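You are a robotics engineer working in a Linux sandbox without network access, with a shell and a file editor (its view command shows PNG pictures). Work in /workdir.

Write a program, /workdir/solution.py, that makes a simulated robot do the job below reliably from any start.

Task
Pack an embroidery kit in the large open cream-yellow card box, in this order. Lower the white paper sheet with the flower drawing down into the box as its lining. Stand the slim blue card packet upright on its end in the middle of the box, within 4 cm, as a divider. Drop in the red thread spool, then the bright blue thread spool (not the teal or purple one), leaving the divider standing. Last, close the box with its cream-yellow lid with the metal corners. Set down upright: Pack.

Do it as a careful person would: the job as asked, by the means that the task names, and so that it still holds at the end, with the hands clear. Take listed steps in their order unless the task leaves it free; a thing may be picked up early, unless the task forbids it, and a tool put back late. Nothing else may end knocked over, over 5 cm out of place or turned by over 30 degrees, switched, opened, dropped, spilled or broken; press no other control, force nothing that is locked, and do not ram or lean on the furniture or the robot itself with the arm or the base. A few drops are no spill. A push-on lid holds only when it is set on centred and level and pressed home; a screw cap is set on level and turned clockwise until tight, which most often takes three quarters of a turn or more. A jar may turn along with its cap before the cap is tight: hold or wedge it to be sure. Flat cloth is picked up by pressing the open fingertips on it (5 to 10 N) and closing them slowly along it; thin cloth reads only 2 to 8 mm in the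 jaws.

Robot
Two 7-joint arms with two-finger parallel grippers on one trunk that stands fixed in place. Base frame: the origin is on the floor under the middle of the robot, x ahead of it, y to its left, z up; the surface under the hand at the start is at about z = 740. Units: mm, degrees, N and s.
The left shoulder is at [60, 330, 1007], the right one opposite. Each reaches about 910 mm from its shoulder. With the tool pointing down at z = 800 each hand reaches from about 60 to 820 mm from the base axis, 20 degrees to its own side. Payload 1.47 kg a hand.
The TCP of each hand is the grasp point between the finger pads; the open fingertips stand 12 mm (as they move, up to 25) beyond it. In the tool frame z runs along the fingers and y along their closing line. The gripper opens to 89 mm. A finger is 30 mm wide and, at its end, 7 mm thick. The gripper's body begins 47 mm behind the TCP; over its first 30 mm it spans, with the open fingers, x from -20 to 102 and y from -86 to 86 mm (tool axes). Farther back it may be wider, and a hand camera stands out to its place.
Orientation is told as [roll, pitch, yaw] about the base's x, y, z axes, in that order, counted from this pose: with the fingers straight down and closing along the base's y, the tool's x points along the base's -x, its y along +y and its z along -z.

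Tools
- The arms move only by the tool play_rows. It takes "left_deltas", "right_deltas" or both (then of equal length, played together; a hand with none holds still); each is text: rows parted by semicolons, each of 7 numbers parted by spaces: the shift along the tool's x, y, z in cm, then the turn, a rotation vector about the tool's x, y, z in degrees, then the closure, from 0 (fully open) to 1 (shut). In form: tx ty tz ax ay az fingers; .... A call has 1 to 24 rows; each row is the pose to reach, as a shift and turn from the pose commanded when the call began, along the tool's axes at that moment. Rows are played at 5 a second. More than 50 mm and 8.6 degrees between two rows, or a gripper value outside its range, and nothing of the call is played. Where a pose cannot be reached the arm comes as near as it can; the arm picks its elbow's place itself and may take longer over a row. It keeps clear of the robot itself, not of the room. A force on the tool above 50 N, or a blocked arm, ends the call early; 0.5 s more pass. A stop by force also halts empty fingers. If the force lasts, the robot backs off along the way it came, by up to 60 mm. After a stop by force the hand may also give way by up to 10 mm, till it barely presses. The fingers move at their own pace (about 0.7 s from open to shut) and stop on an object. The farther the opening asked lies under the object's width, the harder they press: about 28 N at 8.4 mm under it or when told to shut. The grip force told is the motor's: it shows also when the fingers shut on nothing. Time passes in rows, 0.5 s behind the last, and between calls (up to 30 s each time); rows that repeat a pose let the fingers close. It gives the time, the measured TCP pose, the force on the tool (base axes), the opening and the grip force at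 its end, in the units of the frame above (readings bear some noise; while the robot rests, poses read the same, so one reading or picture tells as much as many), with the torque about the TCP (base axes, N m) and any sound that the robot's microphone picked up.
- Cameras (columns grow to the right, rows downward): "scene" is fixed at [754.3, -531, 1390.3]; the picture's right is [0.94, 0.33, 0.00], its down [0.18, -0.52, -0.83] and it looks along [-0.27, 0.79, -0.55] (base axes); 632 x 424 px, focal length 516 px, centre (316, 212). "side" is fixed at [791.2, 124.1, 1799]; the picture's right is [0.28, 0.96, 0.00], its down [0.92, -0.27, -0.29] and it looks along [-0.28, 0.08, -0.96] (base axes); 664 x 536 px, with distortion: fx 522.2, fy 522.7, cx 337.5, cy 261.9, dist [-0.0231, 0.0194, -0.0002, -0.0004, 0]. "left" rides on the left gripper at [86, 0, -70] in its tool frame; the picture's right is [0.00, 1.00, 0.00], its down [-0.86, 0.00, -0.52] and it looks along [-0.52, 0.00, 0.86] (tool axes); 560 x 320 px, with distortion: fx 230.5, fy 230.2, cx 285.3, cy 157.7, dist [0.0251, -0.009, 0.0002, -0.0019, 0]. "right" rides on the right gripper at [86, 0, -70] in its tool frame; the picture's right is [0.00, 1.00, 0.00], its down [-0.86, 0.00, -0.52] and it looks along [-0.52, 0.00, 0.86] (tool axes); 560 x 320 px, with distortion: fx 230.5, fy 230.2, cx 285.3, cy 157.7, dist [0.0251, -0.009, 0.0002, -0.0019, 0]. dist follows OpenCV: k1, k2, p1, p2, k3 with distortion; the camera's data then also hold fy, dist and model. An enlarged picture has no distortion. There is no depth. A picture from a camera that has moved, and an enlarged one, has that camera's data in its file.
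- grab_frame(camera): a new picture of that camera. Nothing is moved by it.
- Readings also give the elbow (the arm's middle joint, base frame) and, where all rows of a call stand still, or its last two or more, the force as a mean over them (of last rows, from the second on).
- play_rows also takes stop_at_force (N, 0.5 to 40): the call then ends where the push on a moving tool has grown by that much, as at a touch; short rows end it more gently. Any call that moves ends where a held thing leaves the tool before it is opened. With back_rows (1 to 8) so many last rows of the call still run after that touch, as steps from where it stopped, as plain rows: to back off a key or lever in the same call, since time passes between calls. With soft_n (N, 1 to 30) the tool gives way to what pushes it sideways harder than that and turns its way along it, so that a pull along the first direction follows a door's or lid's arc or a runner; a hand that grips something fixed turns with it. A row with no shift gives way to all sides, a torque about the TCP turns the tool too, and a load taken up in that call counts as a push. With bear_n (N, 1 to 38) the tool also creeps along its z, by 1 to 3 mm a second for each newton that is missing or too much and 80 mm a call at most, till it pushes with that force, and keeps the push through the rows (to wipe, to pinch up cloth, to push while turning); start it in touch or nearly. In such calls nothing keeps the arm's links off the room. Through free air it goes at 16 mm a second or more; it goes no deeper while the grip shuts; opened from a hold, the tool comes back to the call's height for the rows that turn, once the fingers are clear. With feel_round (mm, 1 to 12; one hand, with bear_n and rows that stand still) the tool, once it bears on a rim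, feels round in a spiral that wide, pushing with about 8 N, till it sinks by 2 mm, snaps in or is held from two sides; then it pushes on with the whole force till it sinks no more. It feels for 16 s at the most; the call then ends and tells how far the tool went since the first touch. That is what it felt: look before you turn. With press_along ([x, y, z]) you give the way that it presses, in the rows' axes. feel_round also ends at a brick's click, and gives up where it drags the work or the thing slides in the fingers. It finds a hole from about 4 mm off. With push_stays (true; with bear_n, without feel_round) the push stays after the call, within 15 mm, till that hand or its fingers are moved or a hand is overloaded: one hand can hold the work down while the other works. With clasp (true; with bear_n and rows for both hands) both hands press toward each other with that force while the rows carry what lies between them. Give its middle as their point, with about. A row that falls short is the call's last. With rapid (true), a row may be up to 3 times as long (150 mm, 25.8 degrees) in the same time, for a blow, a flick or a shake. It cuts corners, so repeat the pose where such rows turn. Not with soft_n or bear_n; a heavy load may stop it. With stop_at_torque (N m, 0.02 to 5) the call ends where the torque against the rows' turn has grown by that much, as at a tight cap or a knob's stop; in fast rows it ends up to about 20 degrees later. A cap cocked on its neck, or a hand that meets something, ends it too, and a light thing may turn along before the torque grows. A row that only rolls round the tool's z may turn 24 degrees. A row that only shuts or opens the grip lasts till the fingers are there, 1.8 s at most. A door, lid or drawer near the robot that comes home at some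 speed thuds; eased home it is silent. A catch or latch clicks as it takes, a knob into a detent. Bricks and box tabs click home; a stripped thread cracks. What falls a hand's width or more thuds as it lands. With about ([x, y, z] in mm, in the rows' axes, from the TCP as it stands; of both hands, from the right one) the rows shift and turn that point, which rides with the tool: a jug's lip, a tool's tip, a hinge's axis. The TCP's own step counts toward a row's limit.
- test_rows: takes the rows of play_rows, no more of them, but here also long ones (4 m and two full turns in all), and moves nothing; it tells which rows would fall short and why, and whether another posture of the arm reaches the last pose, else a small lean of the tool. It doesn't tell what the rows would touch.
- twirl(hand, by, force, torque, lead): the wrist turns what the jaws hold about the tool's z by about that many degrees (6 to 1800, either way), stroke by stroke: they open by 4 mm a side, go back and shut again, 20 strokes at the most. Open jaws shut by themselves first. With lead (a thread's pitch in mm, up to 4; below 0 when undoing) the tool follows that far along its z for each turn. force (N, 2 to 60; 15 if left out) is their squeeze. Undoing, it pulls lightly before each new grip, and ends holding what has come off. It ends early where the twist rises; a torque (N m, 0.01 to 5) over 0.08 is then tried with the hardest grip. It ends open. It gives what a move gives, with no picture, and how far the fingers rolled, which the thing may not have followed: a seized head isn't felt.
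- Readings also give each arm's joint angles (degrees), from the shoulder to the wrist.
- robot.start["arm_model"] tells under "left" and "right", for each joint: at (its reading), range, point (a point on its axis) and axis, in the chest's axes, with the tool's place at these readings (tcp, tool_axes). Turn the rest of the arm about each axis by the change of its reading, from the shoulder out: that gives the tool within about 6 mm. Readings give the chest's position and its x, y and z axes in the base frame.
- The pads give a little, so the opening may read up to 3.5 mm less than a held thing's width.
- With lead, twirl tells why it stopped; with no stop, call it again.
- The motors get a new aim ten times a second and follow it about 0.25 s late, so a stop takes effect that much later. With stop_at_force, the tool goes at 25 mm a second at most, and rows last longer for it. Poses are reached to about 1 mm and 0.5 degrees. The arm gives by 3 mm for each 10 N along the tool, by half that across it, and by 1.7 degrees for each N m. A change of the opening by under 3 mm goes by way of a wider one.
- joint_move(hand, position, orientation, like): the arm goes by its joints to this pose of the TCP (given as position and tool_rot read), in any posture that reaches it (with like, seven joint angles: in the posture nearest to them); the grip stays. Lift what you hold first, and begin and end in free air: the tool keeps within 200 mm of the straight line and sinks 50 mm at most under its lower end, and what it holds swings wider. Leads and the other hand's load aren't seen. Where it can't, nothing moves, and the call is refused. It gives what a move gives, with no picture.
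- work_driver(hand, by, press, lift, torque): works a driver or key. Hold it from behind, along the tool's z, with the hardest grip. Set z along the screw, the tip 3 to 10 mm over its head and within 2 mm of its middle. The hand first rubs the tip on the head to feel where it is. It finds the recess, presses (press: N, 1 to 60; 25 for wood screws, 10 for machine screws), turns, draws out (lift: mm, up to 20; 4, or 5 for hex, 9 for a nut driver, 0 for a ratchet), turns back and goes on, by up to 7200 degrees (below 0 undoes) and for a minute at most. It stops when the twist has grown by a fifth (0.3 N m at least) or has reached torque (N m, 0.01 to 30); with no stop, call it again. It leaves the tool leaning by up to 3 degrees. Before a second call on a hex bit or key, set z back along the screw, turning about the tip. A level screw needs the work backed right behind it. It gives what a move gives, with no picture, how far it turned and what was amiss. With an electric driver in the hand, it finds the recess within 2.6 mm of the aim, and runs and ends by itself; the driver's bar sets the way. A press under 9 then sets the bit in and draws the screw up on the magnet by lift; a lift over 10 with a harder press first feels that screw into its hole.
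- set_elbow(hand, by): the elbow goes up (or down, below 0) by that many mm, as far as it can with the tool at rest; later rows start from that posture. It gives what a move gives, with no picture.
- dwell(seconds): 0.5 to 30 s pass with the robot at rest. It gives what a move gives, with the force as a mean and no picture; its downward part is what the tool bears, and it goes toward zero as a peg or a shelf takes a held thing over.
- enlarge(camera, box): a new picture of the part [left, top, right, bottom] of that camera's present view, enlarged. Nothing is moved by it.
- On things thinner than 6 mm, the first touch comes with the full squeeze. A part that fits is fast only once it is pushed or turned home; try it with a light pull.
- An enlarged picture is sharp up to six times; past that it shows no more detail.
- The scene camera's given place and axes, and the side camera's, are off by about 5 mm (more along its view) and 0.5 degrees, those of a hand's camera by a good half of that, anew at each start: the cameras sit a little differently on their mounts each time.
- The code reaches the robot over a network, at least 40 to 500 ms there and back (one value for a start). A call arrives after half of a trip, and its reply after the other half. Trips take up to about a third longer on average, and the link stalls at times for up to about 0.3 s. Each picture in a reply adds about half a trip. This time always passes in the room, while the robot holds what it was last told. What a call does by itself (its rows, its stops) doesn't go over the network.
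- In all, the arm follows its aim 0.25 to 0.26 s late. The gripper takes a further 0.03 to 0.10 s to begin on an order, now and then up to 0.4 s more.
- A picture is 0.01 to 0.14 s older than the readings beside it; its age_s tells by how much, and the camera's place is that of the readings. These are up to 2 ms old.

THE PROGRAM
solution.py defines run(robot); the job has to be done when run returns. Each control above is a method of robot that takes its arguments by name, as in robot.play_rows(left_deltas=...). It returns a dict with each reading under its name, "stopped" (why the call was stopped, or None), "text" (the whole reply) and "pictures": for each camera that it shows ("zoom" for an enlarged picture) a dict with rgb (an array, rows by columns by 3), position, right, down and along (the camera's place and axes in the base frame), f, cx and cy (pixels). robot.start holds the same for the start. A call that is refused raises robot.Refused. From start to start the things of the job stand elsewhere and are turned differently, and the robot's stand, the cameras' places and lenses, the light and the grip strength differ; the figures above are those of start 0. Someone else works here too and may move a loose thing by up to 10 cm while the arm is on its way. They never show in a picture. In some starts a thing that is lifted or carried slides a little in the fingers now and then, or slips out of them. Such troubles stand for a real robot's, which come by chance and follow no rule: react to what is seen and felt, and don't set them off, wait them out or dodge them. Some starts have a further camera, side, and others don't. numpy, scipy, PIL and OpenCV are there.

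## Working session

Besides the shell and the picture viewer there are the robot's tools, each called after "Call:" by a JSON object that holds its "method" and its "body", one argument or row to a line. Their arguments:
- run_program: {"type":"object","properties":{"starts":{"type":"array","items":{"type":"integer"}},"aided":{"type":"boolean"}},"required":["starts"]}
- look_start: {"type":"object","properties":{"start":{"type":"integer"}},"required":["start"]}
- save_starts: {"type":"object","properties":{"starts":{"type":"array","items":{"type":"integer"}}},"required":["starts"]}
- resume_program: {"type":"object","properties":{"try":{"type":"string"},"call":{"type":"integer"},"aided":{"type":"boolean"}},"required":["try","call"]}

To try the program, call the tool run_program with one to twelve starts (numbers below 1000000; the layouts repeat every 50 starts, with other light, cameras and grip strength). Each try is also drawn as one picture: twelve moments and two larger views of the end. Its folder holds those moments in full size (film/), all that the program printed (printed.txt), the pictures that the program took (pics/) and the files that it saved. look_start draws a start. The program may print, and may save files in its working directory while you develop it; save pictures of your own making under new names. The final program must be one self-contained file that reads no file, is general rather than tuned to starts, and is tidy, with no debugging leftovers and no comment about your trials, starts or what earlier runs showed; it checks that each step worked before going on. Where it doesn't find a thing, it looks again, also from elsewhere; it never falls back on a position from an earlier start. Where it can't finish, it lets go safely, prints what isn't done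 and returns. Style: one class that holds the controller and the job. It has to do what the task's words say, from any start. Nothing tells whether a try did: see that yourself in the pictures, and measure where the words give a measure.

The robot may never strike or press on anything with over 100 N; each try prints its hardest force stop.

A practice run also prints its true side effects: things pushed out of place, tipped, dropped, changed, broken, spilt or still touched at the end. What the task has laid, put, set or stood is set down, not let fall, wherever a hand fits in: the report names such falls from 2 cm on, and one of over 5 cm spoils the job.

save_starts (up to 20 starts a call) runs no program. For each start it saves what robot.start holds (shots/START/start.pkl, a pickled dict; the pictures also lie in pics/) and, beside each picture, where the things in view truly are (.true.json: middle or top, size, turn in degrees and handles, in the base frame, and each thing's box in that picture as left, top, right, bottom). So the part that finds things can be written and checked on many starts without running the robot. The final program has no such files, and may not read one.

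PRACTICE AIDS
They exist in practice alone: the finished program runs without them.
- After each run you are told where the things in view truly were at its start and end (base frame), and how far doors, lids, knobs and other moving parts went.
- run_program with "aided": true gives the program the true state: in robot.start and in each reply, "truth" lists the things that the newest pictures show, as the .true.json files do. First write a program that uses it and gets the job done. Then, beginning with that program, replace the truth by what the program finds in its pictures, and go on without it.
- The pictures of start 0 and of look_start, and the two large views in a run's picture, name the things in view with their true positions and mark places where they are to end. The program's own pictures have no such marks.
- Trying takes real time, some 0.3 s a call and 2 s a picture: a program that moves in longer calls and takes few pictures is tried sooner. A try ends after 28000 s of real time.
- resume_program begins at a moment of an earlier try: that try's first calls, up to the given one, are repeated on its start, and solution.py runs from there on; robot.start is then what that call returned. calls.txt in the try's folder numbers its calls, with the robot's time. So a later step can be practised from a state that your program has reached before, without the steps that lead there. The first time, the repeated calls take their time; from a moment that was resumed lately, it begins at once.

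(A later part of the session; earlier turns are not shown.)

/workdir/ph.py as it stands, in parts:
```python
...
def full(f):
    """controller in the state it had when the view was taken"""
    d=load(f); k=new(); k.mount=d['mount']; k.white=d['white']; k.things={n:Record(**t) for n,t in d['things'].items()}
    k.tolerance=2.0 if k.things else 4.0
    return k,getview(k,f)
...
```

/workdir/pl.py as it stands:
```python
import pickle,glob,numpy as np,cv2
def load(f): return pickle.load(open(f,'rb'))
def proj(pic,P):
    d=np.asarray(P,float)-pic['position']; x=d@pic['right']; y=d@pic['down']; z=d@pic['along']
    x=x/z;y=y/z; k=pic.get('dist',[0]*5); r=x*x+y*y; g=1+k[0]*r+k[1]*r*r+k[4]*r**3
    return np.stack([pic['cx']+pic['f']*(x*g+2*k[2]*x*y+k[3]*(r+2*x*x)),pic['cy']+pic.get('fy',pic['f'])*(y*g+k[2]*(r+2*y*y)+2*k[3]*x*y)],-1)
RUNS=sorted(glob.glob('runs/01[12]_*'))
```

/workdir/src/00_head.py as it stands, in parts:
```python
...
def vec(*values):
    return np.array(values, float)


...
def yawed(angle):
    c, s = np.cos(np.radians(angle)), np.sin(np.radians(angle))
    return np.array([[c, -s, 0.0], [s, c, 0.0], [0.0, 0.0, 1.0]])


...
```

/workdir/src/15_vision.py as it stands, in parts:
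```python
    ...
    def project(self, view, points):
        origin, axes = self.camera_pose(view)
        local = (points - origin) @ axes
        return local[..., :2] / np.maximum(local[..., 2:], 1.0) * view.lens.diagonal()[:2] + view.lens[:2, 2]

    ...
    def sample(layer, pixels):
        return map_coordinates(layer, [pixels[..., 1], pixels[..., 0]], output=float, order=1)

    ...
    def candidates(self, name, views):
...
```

View /workdir/m.png

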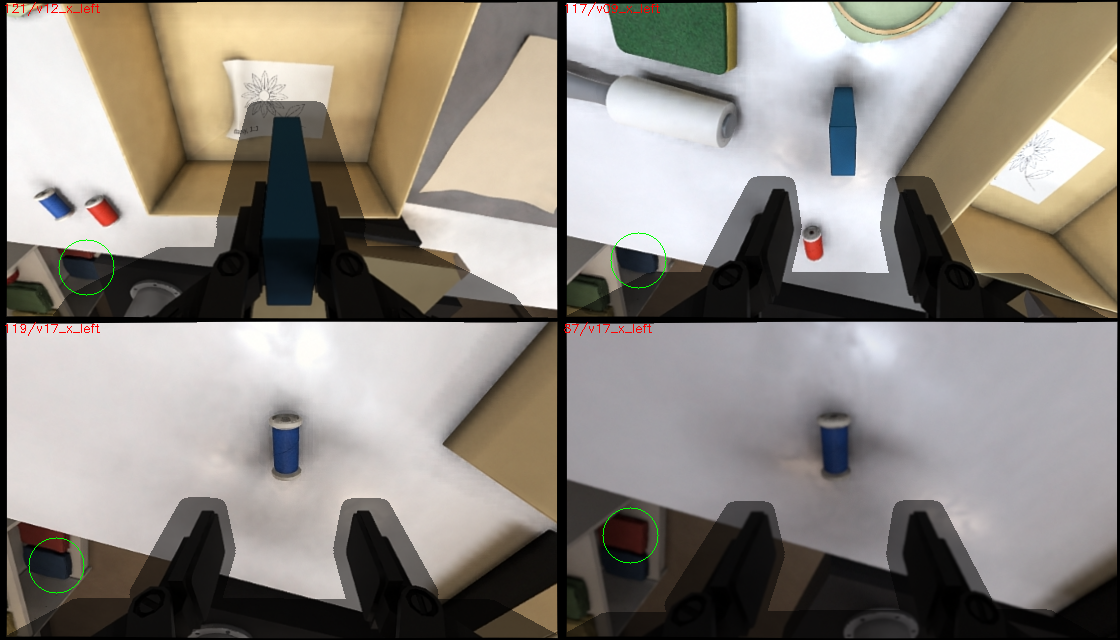

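```bash
cd /workdir; cat > t10.py <<'E'
from ph import *
from multiprocessing import Pool
def ground(k,v,p):
    ring=np.array([vec(*p[:2],k.TABLE)+yawed(a)[:,0]*60 for a in range(0,360,15)]); px=k.project(v,ring); grey=v.rgb.max(axis=2)
    g=k.sample(grey,px)[k.sample(v.free,px)>0.99]
    return (np.percentile(g,60)/np.percentile(grey,80)) if len(g) else np.nan
def job(f):
    k,v=full(f); d=load(f); out=[]; k.things.setdefault('box',Record(**d['truth']['box']))
    if d['pic']['f']>300: return out
    for name in k.SPOOLS+('packet',):
        if name not in d['truth'] or d['carrying']==name: continue
        T=d['truth'][name]
        for t in k.candidates(name,[v]):
            e=np.linalg.norm((t.p-T['p'])[:2])
            if t.shown>=0.8 and t.match>0.48 and not 25<e<70: out.append((f[5:-10],name,e<25,t.match,ground(k,v,t.p),t.p))
    return out
F=sorted(glob.glob('runs/058_*/v*.pkl'))[::3]+sorted(glob.glob('runs/053_*/v*.pkl'))[::1]
R=sum(Pool(2).map(job,F,8),[])
g=sorted([x for x in R if x[2] and x[3]>0.6],key=lambda x:x[4]); b=sorted([x for x in R if not x[2]],key=lambda x:-x[4])
print(len(g),len(b))
for x in g[:8]+b[:14]: print(x[0],x[1],x[2],'%.2f %.2f'%x[3:5],x[5])
print(np.round([x[4] for x in b],2).tolist())
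E
time python t10.py
```

```text
736 25
053_start88/v20_ blue spool True 0.64 0.76 [706.4  68.7 759. ]
053_start88/v21_ blue spool True 0.69 0.76 [705.7  69.2 759. ]
053_start88/v19_ blue spool True 0.84 0.76 [705.1  77.4 772. ]
053_start88/v19_ blue spool True 0.72 0.76 [705.6  69.5 759. ]
053_start88/v21_ blue spool True 0.84 0.76 [705.2  76.6 772. ]
058_start126/v49_ red spool True 0.80 0.79 [738.9  63.3 772. ]
053_start117/v21_ red spool True 0.85 0.79 [668.7  98.9 759. ]
058_start120/v55_ red spool True 0.86 0.79 [710.8 247.3 759. ]
053_start87/v03_ packet False 0.69 1.05 [562.1 555.3 750. ]
053_start115/v08_ packet False 0.57 1.02 [266.7 736.1 762. ]
053_start85/v09_ red spool False 0.49 1.01 [193.8 567.6 755. ]
053_start115/v08_ packet False 0.57 1.00 [234.6 767.3 750. ]
058_start120/v03_ packet False 0.74 1.00 [703.3 430.  750. ]
053_start117/v09_ blue spool False 0.66 1.00 [248.9 666.2 755. ]
053_start86/v03_ packet False 0.53 0.98 [573.9 639.3 750. ]
058_start120/v16_ red spool False 0.55 0.94 [284.7 549.7 755. ]
053_start117/v03_ packet False 0.77 0.91 [667.8 497.  750. ]
053_start86/v03_ packet False 0.75 0.90 [559.2 609.5 762. ]
053_start112/v03_ packet False 0.69 0.88 [585.7 562.6 750. ]
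053_start88/v16_ blue spool False 0.59 0.43 [187.2 664.7 755. ]
053_start88/v13_ blue spool False 0.53 0.42 [188.5 607.3 755. ]
053_start112/v15_ red spool False 0.48 0.42 [201.5 666.4 755. ]
[1.05, 1.02, 1.01, 1.0, 1.0, 1.0, 0.98, 0.94, 0.91, 0.9, 0.88, 0.43, 0.42, 0.42, 0.41, 0.41, 0.4, 0.39, 0.38, 0.38, 0.37, 0.37, 0.37, 0.34, 0.33]
real	3m6.684s
user	5m45.975s
sys	0m8.784s
```

```bash
cd /workdir && wc -l src/*.py && cat src/00_head.py src/10_arm.py
```

```text
  125 src/00_head.py
  217 src/10_arm.py
  281 src/15_vision.py
  133 src/20_eye.py
  305 src/30_job.py
  178 src/40_lid.py
   79 src/50_run.py
 1318 total
"""Packs an embroidery kit: lining sheet, divider, red spool, blue spool, lid.

Lengths are in mm, angles in degrees, forces in N, all in the base frame.
A pose is a position and a rotation matrix. The left hand places the contents;
both hands clasp the lid between them.
"""
from contextlib import suppress
from itertools import product
from types import SimpleNamespace as Record

import cv2
import numpy as np
from scipy.ndimage import map_coordinates
from scipy.optimize import least_squares, minimize
from scipy.spatial.transform import Rotation

UP = np.array([0.0, 0.0, 1.0])
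DOWNWARD = np.diag([1.0, -1.0, -1.0])


def vec(*values):
    return np.array(values, float)


def unit(v):
    return v / max(np.linalg.norm(v), 1e-9)


def turned(rotation_vector):
    return Rotation.from_rotvec(rotation_vector, degrees=True).as_matrix()


def yawed(angle):
    c, s = np.cos(np.radians(angle)), np.sin(np.radians(angle))
    return np.array([[c, -s, 0.0], [s, c, 0.0], [0.0, 0.0, 1.0]])


def azimuth(v):
    return np.degrees(np.arctan2(v[1], v[0]))


def wrapped(angle, period=360):
    return (angle + period / 2) % period - period / 2


def excess(value, limit, scale):
    """A cost that is zero up to the limit and grows with the square beyond it."""
    return (max(value - limit, 0.0) / scale) ** 2


def lack(value, least, scale):
    """A cost that is zero down to the least value and grows with the square below it."""
    return excess(least, value, scale)


class KitPacker:
    """The controller and the job."""

    HANDS = ("left", "right")
    TABLE = 740.0
    FLOOR = 744.0
    RIM = 864.0
    WALL = 3.0
    TRAVEL = 990.0
    OPEN = 89.0
    REACH = 628.0
    SQUEEZE = 22.0
    CLASP_GAP = 64.0
    LINING_GAP = 44.0
    LARGE = ("box", "lid")
    SPOOLS = ("red spool", "blue spool")
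    CONTENTS = ("sheet", "packet") + SPOOLS
    SIZE = {
        "box": vec(230, 299, 124),
        "lid": vec(238, 307, 32),
        "sheet": vec(105, 148, 1),
        "packet": vec(44, 20, 110),
        "red spool": vec(56, 30, 30),
        "blue spool": vec(56, 30, 30),
    }
    # The space that a held thing may fill, along the tool's axes.
    BULK = {
        "sheet": ((-52, 52), (-15, 85), (10, 120)),
        "packet": ((-50, 25), (-22, 22), (-15, 95)),
        "red spool": ((-30, 30), (-15, 15), (-8, 28)),
        "blue spool": ((-30, 30), (-15, 15), (-8, 28)),
    }
    CAMERA = vec(86, 0, -70)
    # How far a camera's mount may be off: its place, then its axes.
    MOUNT_PLAY = vec(3, 3, 6, 0.3, 0.3, 0.3)
    # The drawing in the sheet's frame: the blossom's middle, and caption, leaf and stem as strokes with a width.
    BLOSSOM = vec(9, 15, 0)
    STROKES = (((-39.5, 26), (-39.5, 62), 5), ((-16, -21), (-3, -37), 6), ((-20, -14), (-34, -46), 2))
    # Half the length and the radius of the wound thread.
    THREAD = {"red spool": (22.5, 14.0), "blue spool": (21.5, 11.3)}
    # The least match of an outline (for the sheet, of its drawing) that counts as seeing the thing.
    CONVINCING = {"box": 0.48, "lid": 0.48, "sheet": 0.5, "packet": 0.67, "red spool": 0.67, "blue spool": 0.67}
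    # Hue, its tolerance, and the least saturation.
    COLOUR = {"packet": (181, 31, 0.21), "red spool": (4, 10, 0.36), "blue spool": (223, 11, 0.25)}

    def __init__(self, robot):
        self.robot = robot
        self.state = dict(robot.start)
        self.gap = {hand: self.OPEN for hand in self.HANDS}
        chest = np.array(robot.start["chest position"], float)
        self.shoulder = {hand: chest + robot.start["arm_model"][hand]["point"][0] for hand in self.HANDS}
        self.white = {hand: (0, np.ones(3)) for hand in self.HANDS}
        self.mount = {hand: np.zeros(6) for hand in self.HANDS}
        self.tolerance = 4.0
        self.convincing = dict(self.CONVINCING)
        self.things = {}
        self.sightings = []
        self.spare_place = None
        self.packet_top = UP
        self.fold = vec(0, 999)
        self.carrying = None
        self.overhang = 1
        self.slipped = False
        self.clasp = None
        self.seated = False
        self.chosen = None
        self.shunned = []
        self.attempts = {}
        self.done = set()

    # ------------------------------------------------------------------ the arms

    def call(self, control, **arguments):
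        reply = getattr(self.robot, control)(**arguments)
        self.state.update(reply)
        return reply

    def pose(self, hand):
        turn = Rotation.from_euler("xyz", self.state[hand + "_tool_rot"], degrees=True).as_matrix()
        return np.array(self.state[hand + "_position"], float), turn @ yawed(180) @ DOWNWARD

    def force(self, hand):
        return np.array(self.state[hand + "_ft_force"], float)

    @staticmethod
    def tool(heading, pitch=0.0):
        """Fingers down, the camera's side facing the heading, the fingers pitched toward that side."""
        return yawed(heading) @ DOWNWARD @ turned([0, pitch, 0])

    @staticmethod
    def lean_and_heading(R):
        """Splits a tool rotation into its lean from the vertical (a rotation vector) and its heading."""
        axis = np.cross(-UP, R[:, 2])
        lean = unit(axis) * np.degrees(np.arctan2(np.linalg.norm(axis), -R[2, 2]))
        return lean, azimuth(turned(-lean) @ R[:, 0])

    def posture(self, hand, p, R):
        """Shoulder-to-wrist distance, wrist roll and wrist bend at a pose, with the elbow up."""
        upper, fore, kink = 297.7, 351.2, np.radians(12.75)
        z = R[:, 2]
        flange = p - 247 * z - self.shoulder[hand]
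        forearm = unit(flange)
        for _ in range(4):
            offset = unit(forearm - (forearm @ z) * z)
            wrist = flange - 76 * offset
            distance = np.linalg.norm(wrist)
            line = wrist / distance
            dip = kink + np.arccos(np.clip((fore**2 + distance**2 - upper**2) / (2 * fore * distance), -1, 1))
            forearm = line * np.cos(dip) + unit(line[2] * line - UP) * np.sin(dip)
        return distance, azimuth(offset @ R), np.degrees(np.arccos(np.clip(forearm @ z, -1, 1)))

    def strain(self, hand, p, R):
        """A cost that grows as a pose nears the arm's limits."""
        distance, roll, bend = self.posture(hand, p, R)
        return (excess(distance, 600, 10) + excess(distance, 636, 1) + lack(distance, 260, 15)
                + excess(abs(roll), 135, 10) + excess(abs(roll), 166, 1) + lack(bend, 22, 5))

    def within_reach(self, hand, p, R):
        """The rotation, leaned away from the shoulder as far as it takes to reach the position."""
        axis = unit(np.cross(p - self.shoulder[hand], UP))
        for lean in range(45):
            leaned = turned(axis * lean) @ R
            if self.posture(hand, p, leaned)[0] <= self.REACH:
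                break
        return leaned

    def line(self, hand, p, R, gap, step):
        """Rows from the present pose to another one, turning the way that the wrist's range allows."""
        p0, R0 = self.pose(hand)
        lean0, heading0 = self.lean_and_heading(R0)
        lean, heading = self.lean_and_heading(R)
        turn = wrapped(heading - heading0)
        if abs(turn) > 5 or np.linalg.norm((p - p0)[:2]) > 50:
            roll = self.state[hand + "_joint angles"][6] * (1 if hand == "left" else -1)
            roll += turn - wrapped(azimuth(p - self.shoulder[hand]) - azimuth(p0 - self.shoulder[hand]))
            turn += 360 * round((self.posture(hand, p, R)[1] - roll) / 360)
        count = max(np.linalg.norm(p - p0) / step, np.hypot(turn, np.linalg.norm(lean - lean0)) / 7.5, 1)
        return [(p0 + (p - p0) * k, turned(lean0 + (lean - lean0) * k) @ self.tool(heading0 + turn * k), gap)
                for k in np.linspace(0, 1, int(np.ceil(count)) + 1)[1:]]

    def play(self, rows, pivot=None, **options):
        """Plays (position, rotation, opening) rows for each hand given; tells why the call stopped.

        With a pivot, the positions are those of that point, which rides with both hands.
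        """
        if pivot is not None:
            p, R = self.pose("right")
            options["about"] = [float(value) for value in (pivot - p) @ R]
        for hand, poses in rows.items():
            p0, R0 = self.pose(hand)
            p0 = p0 if pivot is None else pivot
            options[hand + "_deltas"] = ";".join(
                " ".join("%.4f" % value for value in (
                    *((p - p0) @ R0 / 10), *Rotation.from_matrix(R0.T @ R).as_rotvec(degrees=True),
                    1 - gap / self.OPEN))
                for p, R, gap in poses)
            self.gap[hand] = poses[-1][2]
        stopped = self.call("play_rows", **options)["stopped"]
        self.slipped |= "left the tool" in (stopped or "")
        return stopped

    def move(self, goals, gap=None, step=40.0, **options):
        """Moves the hands straight to their (position, rotation) goals; tells why they stopped short."""
        for _ in range(6):
            rows = {hand: self.line(hand, p, R, self.gap[hand] if gap is None else gap, step)
                    for hand, (p, R) in goals.items()}
            count = max(map(len, rows.values()))
            stopped = self.play({hand: (poses + poses[-1:] * count)[:min(count, 24)]
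                                 for hand, poses in rows.items()}, **options)
            if stopped:
                return stopped
            if count <= 24:
                short = [hand for hand in goals if np.linalg.norm(self.pose(hand)[0] - goals[hand][0]) >= 6]
                if not short:
                    return None
                with suppress(self.robot.Refused):
                    self.call("set_elbow", hand=short[0], by=150)
        raise RuntimeError("an arm cannot reach where it has to go")

    def go(self, p, R=None, hand="left", **options):
        return self.move({hand: (p, self.pose(hand)[1] if R is None else R)}, **options)

    def grip(self, gap, rows=1, hand="left"):
        """Brings the fingers to an opening in so many rows, with the hand at rest."""
        p, R = self.pose(hand)
        self.play({hand: [(p, R, g) for g in np.linspace(self.gap[hand], gap, rows + 1)[1:]] + [(p, R, gap)]})

    def headroom(self):
        """The height at which the hand and what hangs from it pass over everything."""
        return self.TRAVEL + 25 * (self.carrying == "sheet")

    def rise(self, height=None, hand="left", **options):
        (p, R), height = self.pose(hand), height or self.headroom()
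        if p[2] < height - 5:
            p[2] = height
            return self.go(p, self.within_reach(hand, p, R), hand, **options)
        return None

    def travel(self, p, R, hand="left", **options):
        """Goes up, across and down to a pose, leaning the tool where the arm is too short otherwise."""
        here = self.pose(hand)[0]
        stopped = None
        if np.linalg.norm((p - here)[:2]) > 30 or (self.pose(hand)[1].T @ R).trace() < 2.8:
            stopped = self.rise(hand=hand, **options)
            if p[2] < self.headroom() and not stopped:
                above = vec(p[0], p[1], self.headroom())
                stopped = self.go(above, self.within_reach(hand, above, R), hand, **options)
        return stopped or self.go(p, self.within_reach(hand, p, R), hand, **options)

    def park(self, hand):
        side = 1 if hand == "left" else -1
        self.travel(vec(430, 440 * side, 1120), self.tool(15 * side, 15), hand, gap=self.OPEN)

    # ------------------------------------------------------------------ room for the hand

    @staticmethod
    def fingertip(gap):
        """How far the fingertips stand beyond the TCP at an opening."""
        return np.interp(gap, [20, 36, 45, 54, 62, 70, 80, 89], [25, 24.4, 23.5, 22.3, 20.8, 18.8, 15.8, 12.2])

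    def depth(self, R, gap):
        """How far the lowest edge of the fingertips lies below the TCP."""
        return -R[2, 2] * self.fingertip(gap) + 15 * abs(R[2, 0])

    def hand_blocks(self, gap):
        """The gripper, its camera and the wrist as blocks of points in the tool frame, the fingers first."""
        tip, knuckle = self.fingertip(gap), gap / 2 + 14
        elbow, low = np.interp(gap, [0, 45, 89], [54, 73, 87]), np.interp(gap, [0, 45, 89], [-32, -40, -50])
        blocks = [(-15, 15, gap / 2, knuckle, -25, tip), (-15, 15, knuckle, (knuckle + elbow) / 2, low, low + 15),
                  (-15, 15, elbow - 1, elbow, low - 40, low), (-38, 38, 0, 53, -150, -47), (-57, -33, 0, 17, -123, -83),
                  (76, 110, 0, 14, -98, -63), (38, 80, 0, 8, -120, -88)]
        return [vec(1, side, 1) * list(product(*(np.linspace(a, b, 2 + int((b - a) / spacing))
                                                 for a, b, spacing in zip(block[::2], block[1::2], (14, 14, 30)))))
                for block in blocks for side in (1, -1)]

    def hand_points(self, gap):
        return np.vstack(self.hand_blocks(gap))

    def corners(self, name, thing):
        return thing.p + np.array(list(product((-0.5, 0.5), repeat=3))) * self.SIZE[name] @ thing.R.T

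    def extent(self, name, direction):
        return np.abs(direction @ self.things[name].R) @ self.SIZE[name]

    def prisms(self, without=(), hollow=False):
        """The known things as upright prisms (middle, turn, half sizes, top); the box solid or as walls."""
        prisms = []
        for name, thing in self.things.items():
            if name in without or name == "sheet":
                continue
            turn = yawed(thing.yaw)
            half = np.abs(turn.T @ thing.R) @ self.SIZE[name] / 2
            if name == "box" and hollow:
                for axis, sign in product((0, 1), (-1, 1)):
                    middle = thing.p + turn[:, axis] * sign * (half[axis] - self.WALL + 200)
                    prisms.append((middle, turn, vec(200, 200), self.RIM))
            else:
                prisms.append((thing.p, turn, half[:2] + (vec(12, 0) if name == "lid" else 0), thing.p[2] + half[2]))
        return prisms

    @staticmethod
    def clearance(points, prisms):
        """The least distance from points to prisms; below zero where they overlap."""
        least = 99.0
        for middle, turn, half, top in prisms:
            beyond = np.column_stack([np.abs((points - middle) @ turn[:, :2]) - half, points[:, 2] - top])
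            distance = np.linalg.norm(np.maximum(beyond, 0), axis=1) + np.minimum(beyond.max(axis=1), 0)
            least = min(least, distance.min())
        return least

    def choose(self, options, prisms, what):
        """The cheapest of some left-hand poses, counting strain, earlier failures and the room for their points."""
        best, least = None, 150.0
        for option in sorted(options, key=lambda option: option.cost):
            if option.cost >= least:
                break
            cost = option.cost + self.strain("left", option.p, option.R) + 40 * sum(
                np.linalg.norm(option.p - p) < 20 and (option.R.T @ R).trace() > 2.9 for p, R in self.shunned)
            if cost < least:
                room = self.clearance(option.p + option.points @ option.R.T, prisms)
                cost += lack(room, 16, 3) + lack(room, 6, 0.6)
                if cost < least:
                    best, least = Record(**{**vars(option), "cost": cost, "room": room}), cost
        if best is None:
            raise RuntimeError("the hand has no room to " + what)
        self.chosen = best.p, best.R
        return best
```

```bash
cd /workdir && cat src/15_vision.py src/20_eye.py
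```

```text
    # ------------------------------------------------------------------ pictures

    def view(self, camera, picture):
        """A picture freed of distortion and colour cast, with its camera and the pixels that the hand leaves free."""
        lens = np.array([[picture["f"], 0, picture["cx"]],
                         [0, picture.get("fy", picture["f"]), picture["cy"]],
                         [0, 0, 1]])
        rgb = np.asarray(picture["rgb"], np.float32)
        image = cv2.undistort(np.dstack([rgb, np.ones_like(rgb[..., 0])]), lens, vec(*picture.get("dist", [0] * 5)))
        low, high = rgb.min(axis=2), rgb.max(axis=2)
        neutral = rgb[(low > 130) & (high < 250) & (low > 0.83 * high)]
        if len(neutral) > self.white[camera][0]:
            self.white[camera] = (len(neutral), np.median(neutral / neutral.mean(axis=1, keepdims=True), axis=0))
        view = Record(camera=camera, lens=lens, origin=vec(*picture["position"]), layers={},
                      axes=np.column_stack([picture["right"], picture["down"], picture["along"]]),
                      rgb=image[..., :3], free=(image[..., 3] > 0.99).astype(np.uint8))
        p, R = self.pose(camera)
        blocks = self.hand_blocks(self.state[camera + "_opening"])
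        load = [vec(1, self.overhang, 1) * list(product(*self.BULK[self.carrying]))] if self.carrying else []
        for points in blocks[:2] + [np.vstack(blocks[2:6])] + load:
            cover = self.silhouette(view, p + points @ R.T)
            cv2.fillConvexPoly(view.free, cover, 0)
            cv2.polylines(view.free, [cover], True, 0, int(lens[0, 0] / 12))
        return view

    def camera_pose(self, view):
        """The camera's place and axes, corrected by what is known about its mount."""
        mount = self.mount[view.camera]
        return view.origin + view.axes @ mount[:3], view.axes @ turned(mount[3:])

    def project(self, view, points):
        origin, axes = self.camera_pose(view)
        local = (points - origin) @ axes
        return local[..., :2] / np.maximum(local[..., 2:], 1.0) * view.lens.diagonal()[:2] + view.lens[:2, 2]

    def silhouette(self, view, points):
        return cv2.convexHull(np.clip(self.project(view, points), -3000, 3000).astype(np.int32))

    def unproject(self, view, pixel, height):
        origin, axes = self.camera_pose(view)
        ray = axes @ np.linalg.solve(view.lens, vec(*pixel, 1))
        return origin + ray * (height - origin[2]) / min(ray[2], -0.05)

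    @staticmethod
    def sample(layer, pixels):
        return map_coordinates(layer, [pixels[..., 1], pixels[..., 0]], output=float, order=1)

    def colour(self, view, name):
        """Where a picture has a thing's colour (for the sheet, its ink), from 0 to 1."""
        rgb = cv2.GaussianBlur(view.rgb, (0, 0), 0.6)
        rgb = np.where(rgb.max(axis=2, keepdims=True) > 252, rgb, rgb / self.white[view.camera][1]).astype(np.float32)
        hue, saturation, value = cv2.split(cv2.cvtColor(rgb, cv2.COLOR_RGB2HSV))
        red, green, blue = cv2.split(rgb)
        if name in self.COLOUR:
            middle, spread, palest = self.COLOUR[name]
            coloured = (np.abs(wrapped(hue - middle)) < spread) & (saturation > palest) & (value > 25)
            if name == "packet" and "box" in self.things:
                # The warm light inside the box turns the packet's printed face grey.
                opening = self.silhouette(view, self.corners("box", self.things["box"])[1::2])
                inside = cv2.fillConvexPoly(np.zeros_like(view.free), opening, 1) > 0
                coloured |= inside & (green + 15 > 1.16 * red) & (saturation < 0.25) & (value < 150)
            return coloured
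        if name == "sheet":
            grey, patch = rgb.mean(axis=2), np.ones((7, 7), np.uint8)
            paper = cv2.morphologyEx(grey, cv2.MORPH_CLOSE, patch)
            blank = (paper > 100) & (saturation < 0.2) & (cv2.morphologyEx(paper, cv2.MORPH_GRADIENT, patch) < 25)
            return np.clip((paper - grey - 4) / 8, 0, 1) * cv2.erode(blank.astype(np.uint8), patch)
        yellow = green - blue - 0.7 * (red - green) > 0.09 * green
        return yellow & (red > green - 4) & (saturation < 0.68) & (value > 70)

    def layer(self, view, name, blur=0.0):
        """A thing's colour in the free part of a picture, blurred."""
        if (name, blur) not in view.layers:
            free = view.free.astype(np.float32)
            if blur:
                weight = np.maximum(cv2.GaussianBlur(free, (0, 0), blur), 0.05)
                view.layers[name, blur] = cv2.GaussianBlur(self.layer(view, name), (0, 0), blur) / weight
            else:
                view.layers[name, blur] = (self.colour(view, name) * free).astype(np.float32)
        return view.layers[name, blur]

    # ------------------------------------------------------------------ things in pictures

    def rim(self, name, thing, eye):
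        """The corners of the outline of a thing's coloured part as seen from above, in its own frame."""
        if name in self.SPOOLS:
            (end, radius), eye = self.THREAD[name], (eye - thing.p) @ thing.R
            toward, aside = unit(eye * vec(0, 1, 1)), unit(np.cross(vec(1, 0, 0), eye))
            arcs = []
            for sign in (1, -1):
                # The flange that faces the eye hides a part of the thread.
                edge = self.SIZE[name][1] / 2 if sign * eye[0] > end else radius
                arcs += [vec(sign * end, 0, 0) + aside * offset + toward * np.sqrt(edge**2 - offset**2)
                         for offset in sign * radius * np.sin(np.radians(np.linspace(-86, 86, 9)))]
            return np.array(arcs)
        corners = self.corners(name, thing)
        flat = (corners - eye)[:, :2] / np.minimum((corners - eye)[:, 2:], -1.0)
        return (corners[cv2.convexHull(flat.astype(np.float32), returnPoints=False).ravel()] - thing.p) @ thing.R

    def rests(self, name):
        """The ways in which a thing can rest: the height of its middle and its rotation.

        The lid lies on the black archive box, on its own box or on the table.
        """
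        if name == "lid":
            return [(self.TABLE + height, np.eye(3)) for height in (95, 111, 16)]
        turns = {"box": [(0, 0, 0)], "packet": [(0, 0, 0), (90, 0, 0), (0, 90, 0)]}.get(name, [(0, 0, 0), (0, 90, 0)])
        return [(self.TABLE + np.abs(turned(turn)[2]) @ self.SIZE[name] / 2, turned(turn)) for turn in turns]

    def outline(self, view, name, thing):
        """The visible points of a thing's outline in its own frame, and what part of the whole outline they are."""
        ring = self.rim(name, thing, view.origin)
        ring = np.vstack([ring, ring[:1]])
        way = np.append(0, np.cumsum(np.linalg.norm(np.diff(ring, axis=0), axis=1)))
        steps = np.linspace(0, way[-1], 120, endpoint=False)
        points = np.column_stack([np.interp(steps, way, column) for column in ring.T])
        if name == "box":
            points = points[points[:, 2] > self.SIZE[name][2] / 2 - 1]
        if name == "lid":
            points = points[np.any(np.abs(points[:, :2]) < self.SIZE[name][:2] / 2 - 35, axis=1)]
        pixels = self.project(view, thing.p + points @ thing.R.T)
        framed = np.all((pixels > 3) & (pixels < vec(*view.free.shape[::-1]) - 4), axis=1)
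        visible = framed & (self.sample(view.free, pixels) > 0.99)
        return points[visible], visible.sum() / len(steps)

    def misses(self, name, thing, outlines, blur):
        """How far the outlines are from the edge of the thing's colour: 0 on it, up to 1 in size away from it."""
        return np.concatenate([
            2 * self.sample(self.layer(view, name, blur), self.project(view, thing.p + points @ thing.R.T)) - 1
            for view, points in outlines])

    @staticmethod
    def shifted(thing, change):
        """A thing moved by x and y and turned by a yaw, if one is given."""
        x, y, yaw = (*change, 0.0)[:3]
        return Record(p=thing.p + vec(x, y, 0), R=yawed(yaw) @ thing.R, yaw=thing.yaw + yaw)

    def fit(self, name, thing, views, blurs):
        """Moves a thing till its outline lies on the edges in the views; rates the match and how much of it shows."""
        for blur in blurs:
            outlines = [(view, self.outline(view, name, thing)[0]) for view in views]
            thing = self.shifted(thing, least_squares(
                lambda change: np.append(self.misses(name, self.shifted(thing, change), outlines, blur), change / 50),
                np.zeros(3), x_scale=4.0, max_nfev=12, ftol=1e-3).x)
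        points, shown = zip(*(self.outline(view, name, thing) for view in views))
        hits = 1 - np.abs(self.misses(name, thing, list(zip(views, points)), self.tolerance))
        sides = np.abs(np.vstack(points)[:, :2] / self.SIZE[name][:2]).argmax(axis=1)
        groups = [hits[sides == 0], hits[sides == 1]] if name in self.LARGE else [hits]
        thing.match, thing.shown = min(group.sum() / max(len(group), 8) for group in groups), max(shown)
        return thing

    def calibrate(self, sightings):
        """Fits the cameras' mounts, together with the things seen, to (name, thing, views) sightings."""
        def unpack(values):
            self.mount = dict(zip(self.HANDS, values[:12].reshape(2, 6) * self.MOUNT_PLAY))
            return list(map(self.shifted, things, values[12:].reshape(-1, 3)))

        def errors(values, outlines, blur):
            misses = [self.misses(*sighting, blur) for sighting in zip(names, unpack(values), outlines)]
            return np.concatenate([values[:12], values[12:] / 50, *misses])

        names, things, views = zip(*sightings)
        values = np.append([self.mount[hand] / self.MOUNT_PLAY for hand in self.HANDS], np.zeros(3 * len(things)))
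        for blur in (4, 2.5, 1.5):
            outlines = [[(view, self.outline(view, name, thing)[0]) for view in seen]
                        for name, thing, seen in zip(names, unpack(values), views)]
            values = least_squares(errors, values, args=(outlines, blur), ftol=1e-4, method="lm").x
        self.tolerance = 2.0
        return unpack(values)

    def drawings(self, view):
        """Poses of the sheet, from matching the daisy with its leaf and caption to the ink in a view."""
        x, y = np.mgrid[-50:51:2.0, -72:73:2.0].reshape(2, -1)
        points, blossom = np.column_stack([x, y, 0 * x]), self.BLOSSOM
        drawing = np.interp(np.linalg.norm(points - blossom, axis=1), [5, 8, 22, 33], [0, 1, 0.8, 0])
        for start, end, width in self.STROKES:
            stroke = np.linspace(start, end, 15)
            drawing += np.exp(-(np.hypot(x - stroke[:, :1], y - stroke[:, 1:]).min(axis=0) / width) ** 4)

        def unlikeness(pose):
            pixels = self.project(view, vec(*pose[:2], self.TABLE + 1) + (points - blossom) @ yawed(pose[2]).T)
            free = self.sample(view.free, pixels)
            ink = self.sample(self.layer(view, "sheet", 1.2), pixels)
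            ink, expected = ((values - values @ free / (free.sum() + 1)) * free for values in (ink, drawing))
            return -(ink @ expected) / (np.linalg.norm(ink) + 0.5) / np.linalg.norm(drawing - drawing.mean())

        found, density = [], self.layer(view, "sheet", 10) * view.free
        while len(found) < 3 and density.max() > 0.01:
            peak = cv2.minMaxLoc(density)[3]
            cv2.circle(density, peak, 30, 0, -1)
            middle = vec(*self.unproject(view, peak, self.TABLE)[:2], 0)
            start = min(middle + list(product((-12, 0, 12), (-12, 0, 12), range(0, 360, 15))), key=unlikeness)
            best = minimize(unlikeness, start, method="Nelder-Mead", options=dict(
                initial_simplex=start + 6 * np.eye(4, 3), xatol=0.3, fatol=0.002))
            centre, yaw = vec(*best.x[:2], self.TABLE), best.x[2]
            found.append(Record(p=centre - yawed(yaw) @ blossom, R=yawed(yaw), yaw=yaw, match=-best.fun, shown=1.0))
        return found

    def blanks(self, view):
        """Poses of the sheet where its drawing is hidden or creased: sharp-edged patches, yellower than the table."""
        rgb = cv2.GaussianBlur(view.rgb, (0, 0), 1.5)
        yellow = (rgb[..., :2].mean(axis=2) - rgb[..., 2]) / np.maximum(rgb.mean(axis=2), 20)
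        edges = (cv2.morphologyEx(yellow, cv2.MORPH_GRADIENT, np.ones((5, 5))) > 0.018) * view.free
        found = []
        for level in np.arange(-0.1, 0.2, 0.008):
            band = cv2.inRange(yellow, level, level + 0.12) * view.free
            patches = cv2.morphologyEx(band, cv2.MORPH_OPEN, np.ones((9, 9)))
            for contour in cv2.findContours(patches, cv2.RETR_LIST, cv2.CHAIN_APPROX_NONE)[0]:
                if 150 < len(contour) < 1200:
                    ring = np.float32([self.unproject(view, pixel, self.TABLE)[:2] for pixel in contour[::4, 0]])
                    middle, sides, yaw = cv2.minAreaRect(ring)
                    yaw += 90 * (sides[0] > sides[1])
                    match = (cv2.contourArea(ring) / (np.prod(sides) + 1) * self.sample(edges, contour[:, 0]).mean()
                             - np.linalg.norm(sorted(sides) - self.SIZE["sheet"][:2]) / 170
                             - excess(np.linalg.norm(middle - self.things["sheet"].p[:2]), 200, 350))
                    found.append(Record(p=vec(*middle, self.TABLE), R=yawed(yaw), yaw=yaw, match=match, shown=1.0))
        return found

    def rectangles(self, name, views):
        """The two places where a cream rectangle as large as the box or lid shows best at the height of the rim."""
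        cell, half = 8.0, self.SIZE[name][:2, None, None] / 2
        grid = np.stack(np.mgrid[0:1100:cell, -650:950:cell, self.RIM - 6:self.RIM - 5], axis=-1)[:, :, 0]
        seen = plan = 0
        for view in views:
            pixels = self.project(view, grid)
            free = self.sample(view.free, pixels)
            seen, plan = seen + free, plan + free * (self.sample(self.layer(view, name, 1.5), pixels) - 0.5)
        plan, yaws, scores = plan / np.maximum(seen, 1), np.arange(0, 180, 6), []
        for yaw in yaws:
            beyond = (np.abs(np.tensordot(yawed(-yaw)[:2, :2], np.mgrid[-27:28, -27:28] * cell, 1)) - half).max(axis=0)
            inside, around = beyond < 0, (beyond >= 0) & (beyond < 2 * cell)
            template = inside / inside.sum() - around / around.sum()
            scores.append(cv2.filter2D(plan, -1, template, borderType=cv2.BORDER_CONSTANT))
        best, turn, found = np.max(scores, axis=0), yaws[np.argmax(scores, axis=0)], []
        for _ in range(2):
            at = np.unravel_index(best.argmax(), best.shape)
            found.append((grid[at][:2], float(turn[at])))
            best[np.linalg.norm(grid - grid[at], axis=2) < 150] = -1
        return found

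    def blobs(self, name, view):
        """Poses of a small thing, fitted to each patch of its colour that is about as large as it."""
        layer = cv2.morphologyEx(self.layer(view, name), cv2.MORPH_CLOSE, np.ones((3, 3)))
        count, _, stats, middles = cv2.connectedComponentsWithStats(layer.astype(np.uint8))
        found = []
        for blob, (height, R) in product(range(1, count), self.rests(name)):
            p = self.unproject(view, middles[blob], height)
            area = stats[blob, 4] * ((p - view.origin) @ view.axes[:, 2] / view.lens[0, 0]) ** 2
            if self.in_range(p) and (130 if name in self.SPOOLS else 300) < area < 4 * self.SIZE[name][0] * self.SIZE[name][2]:
                p += UP * (self.support(p) - self.TABLE)
                yaws = [0] if name in self.SPOOLS and abs(R[2, 0]) > 0.5 else range(0, 180, 30)
                blurs = (6, 3) if stats[blob, 4] > 700 else (3,)
                tries = [self.fit(name, Record(p=p, R=yawed(yaw) @ R, yaw=yaw), [view], blurs) for yaw in yaws]
                found.append(self.fit(name, max(tries, key=lambda thing: thing.match), [view], (2, 1.2)))
        return found

    def evenness(self, name, thing, views):
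        """Near 1 for the lid's even top, much less for the shaded inside of the open box."""
        span = np.linspace(-0.47, 0.47, 21)
        points, ratios = self.SIZE[name] * list(product(span, span, [0.5])), []
        for view in views:
            pixels = self.project(view, thing.p + points @ thing.R.T)
            cream = pixels[self.sample(self.layer(view, name), pixels) > 0.99]
            if len(cream) > 40:
                blue = self.sample(view.rgb[..., 2], cream)
                ratios.append(np.percentile(blue, 15) / np.percentile(blue, 85))
        return np.median(ratios) if ratios else np.nan

    def candidates(self, name, views):
        if name == "sheet":
            found = [thing for view in views for thing in self.drawings(view) if self.in_range(thing.p)]
            if name in self.things and all(thing.match < self.convincing[name] for thing in found):
                found = [thing for view in views for thing in self.blanks(view) if self.in_range(thing.p)]
            return found
        if name in self.LARGE:
            guesses = [Record(p=vec(*middle, height), R=yawed(yaw + turn), yaw=yaw + turn)
                       for middle, yaw in self.rectangles(name, views)
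                       for turn, (height, _) in product((0, 90), self.rests(name))]
            return [self.fit(name, guess, views, (10, 6, 3, 1.5)) for guess in guesses]
        return [thing for view in views for thing in self.blobs(name, view)]

    def rating(self, name, thing, views, shown):
        """How well a pose explains the views, less so if the thing would have tipped; 0 if it is not convincing."""
        if thing.shown < shown or thing.match < self.convincing[name]:
            return 0.0
        if name in self.LARGE and thing.shown > 0.4 and (self.evenness(name, thing, views) > 0.7) != (name == "lid"):
            return 0.0
        tipped = abs(thing.R[2] @ (self.things[name].R[2] if name in self.things else UP)) < 0.5
        return thing.match + 0.3 * thing.shown - 0.17 * tipped

    def follow(self, name, views):
        """The rating and the pose that come of fitting a thing from its last pose; a part of its outline will do."""
        thing = self.fit(name, self.things[name], views, (6, 3, 1.5))
        return self.rating(name, thing, views, 0.15 if name in self.LARGE else 0.55), thing

    def recognise(self, name, views):
        """Takes a thing's pose from some views; tells whether it was seen in them. What is packed goes with the box."""
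        rated = [self.follow(name, views) if name in self.things and name != "sheet" else (0.0, None)]
        if name not in self.LARGE or not rated[0][0]:
            rated += [(self.rating(name, thing, views, 0.45 if name in self.LARGE else 0.8), thing)
                      for thing in self.candidates(name, views)]
        rating, thing = max(rated, key=lambda pair: pair[0])
        if rating and name == "box" and name in self.things:
            box = self.things[name]
            turn = wrapped(thing.yaw - box.yaw, 180)
            for other in self.done | {name}:
                p = self.things[other].p
                shift = thing.p + yawed(turn) @ (p - box.p) - p
                self.things[other] = self.shifted(self.things[other], (*shift[:2], turn))
        elif rating:
            self.things[name] = thing
        return rating > 0

    # ------------------------------------------------------------------ looking

    def view_pose(self, hand, target, distance, slant=0.0, swivel=0.0):
        """A pose whose camera has the target a little above the middle of its picture."""
        heading = azimuth(target - self.shoulder[hand]) + swivel
        for pitch in np.arange(21 + slant, 70, 3):
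            R = self.tool(heading, pitch)
            p = target - R @ (self.CAMERA + distance * vec(-0.358, 0, 0.934))
            if self.posture(hand, p, R)[0] <= self.REACH:
                break
        return p, R

    def look(self, hand="left", enlarged=False):
        if enlarged:
            return self.view(hand, self.call("enlarge", camera=hand, box=[140, 30, 420, 190])["pictures"]["zoom"])
        return self.view(hand, self.call("grab_frame", camera=hand)["pictures"][hand])

    def look_from(self, p, R, hand="left"):
        """A view from a pose, or from as near to it as the arm gets."""
        with suppress(RuntimeError):
            self.travel(p, R, hand)
        return self.look(hand)

    def look_at(self, target, distance, hand="left", slant=0.0, swivel=0.0):
        return self.look_from(*self.view_pose(hand, target, distance, slant, swivel), hand)

    def find(self, name):
        """Looks for a thing from above its last place, from around it and then all over the table; returns the view.

        After a search in vain, a poorer match will do, as for a thing that leans or is partly hidden.
        """
        places = [(*self.things[name].p[:2], slant, swivel)
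                  for slant, swivel in ((0, 0), (18, 55), (18, -55))] if name in self.things else []
        places += [(x, y, 0, 0) for x, ys in ((450, (300, 550)), (650, (550, 300, 50)), (450, (50, -200)),
                                              (330, (200, 500)), (760, (400, 150))) for y in ys]
        height, distance = (self.RIM, 350) if name in self.LARGE else (self.TABLE, 340)
        for x, y, slant, swivel in places:
            view = self.look_at(vec(x, y, height), distance, "left", slant, swivel)
            if self.recognise(name, [view, self.look(enlarged=True)] if name == "sheet" else [view]):
                return view
        self.convincing[name] *= 0.85
        raise RuntimeError("the %s is not to be seen" % name)

    def redness(self, view):
        """By how much the packet's printed face is redder above its middle than below, times how squarely it shows."""
        packet = self.things["packet"]
        facing = unit(view.origin - packet.p) @ packet.R[:, 1]
        points = np.array(list(product(range(-12, 13, 4), [10 * np.sign(facing)], range(-22, 23, 4))))
        pixels = self.project(view, packet.p + points @ packet.R.T)
        redness = self.sample(view.rgb[..., 0] - view.rgb[..., 1], pixels) * np.sign(points[:, 2])
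        return 2 * redness.mean() * abs(facing) * self.sample(view.free, pixels).min()

    def study_packet(self, first):
        """Looks at the packet from a second side, takes the pose that fits both views, and tells top from foot."""
        seen, points, options = self.things["packet"], self.hand_points(self.OPEN), []
        prisms = self.prisms(("packet",), self.over_box(seen.p))
        for slant, swivel in product((18, 27, 36), range(-120, 121, 20)):
            p, R = self.view_pose("left", seen.p, 340, slant, swivel)
            eye = p + R @ self.CAMERA
            facing, apart = abs(unit(eye - seen.p) @ seen.R[:, 1]), np.linalg.norm(eye - first.origin)
            hidden = self.clearance(np.linspace(seen.p, eye, 30), prisms) < 10
            cost = lack(facing, 0.55, 0.08) + lack(apart, 120, 30) + 60 * hidden + (slant / 30) ** 2
            options.append(Record(p=p, R=R, gap=None, points=points, cost=cost))
        sight = self.choose(options, prisms, "look at the packet")
        views = [first, self.look_from(sight.p, sight.R)]
        poses = [thing for thing in self.candidates("packet", views) + [seen] if np.linalg.norm(thing.p - seen.p) < 90]
        packet = self.things["packet"] = max((self.fit("packet", thing, views, (4, 2, 1.2)) for thing in poses),
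                                             key=lambda thing: thing.match)
        redness = sum(map(self.redness, views))
        self.packet_top = packet.R[:, 2] * np.sign(redness) * (abs(redness) > 6)

    def survey(self):
        """Finds all the things, and calibrates the left camera on the box and the lid."""
        self.park("right")
        self.grip(0)
        self.sightings = []
        views = [self.look_at(target, distance) for target, distance in (
            (vec(470, 440, 760), 470), (vec(680, 150, 800), 470), (vec(380, -20, 835), 420))]
        for name in self.LARGE:
            seen = views if self.recognise(name, views) else [self.find(name)]
            if name == "box":
                sideways = self.look_at(self.box_point(0, 0, self.RIM), 330, swivel=-65)
                seen = seen + [sideways] if self.confirms(name, sideways) else seen
            self.sightings.append((name, self.things[name], seen))
        self.things["box"], self.things["lid"] = self.calibrate(self.sightings)
        for name in self.CONTENTS:
            if not self.recognise(name, views) or name == "packet":
                self.find(name)
        self.spare_place = self.things["sheet"].p

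    def displacement(self, name, pose):
        """How far a thing's ends are from where they would be in another pose."""
        thing = self.things[name]
        turn = np.radians(abs(wrapped(thing.yaw - pose.yaw, 180)))
        return np.linalg.norm(thing.p - pose.p) + turn * np.max(self.SIZE[name][:2]) / 2

    def confirms(self, name, view):
        """Whether a view shows a thing where it is thought to be."""
        rating, pose = self.follow(name, [view])
        return rating > 0 and self.displacement(name, pose) < 20
```

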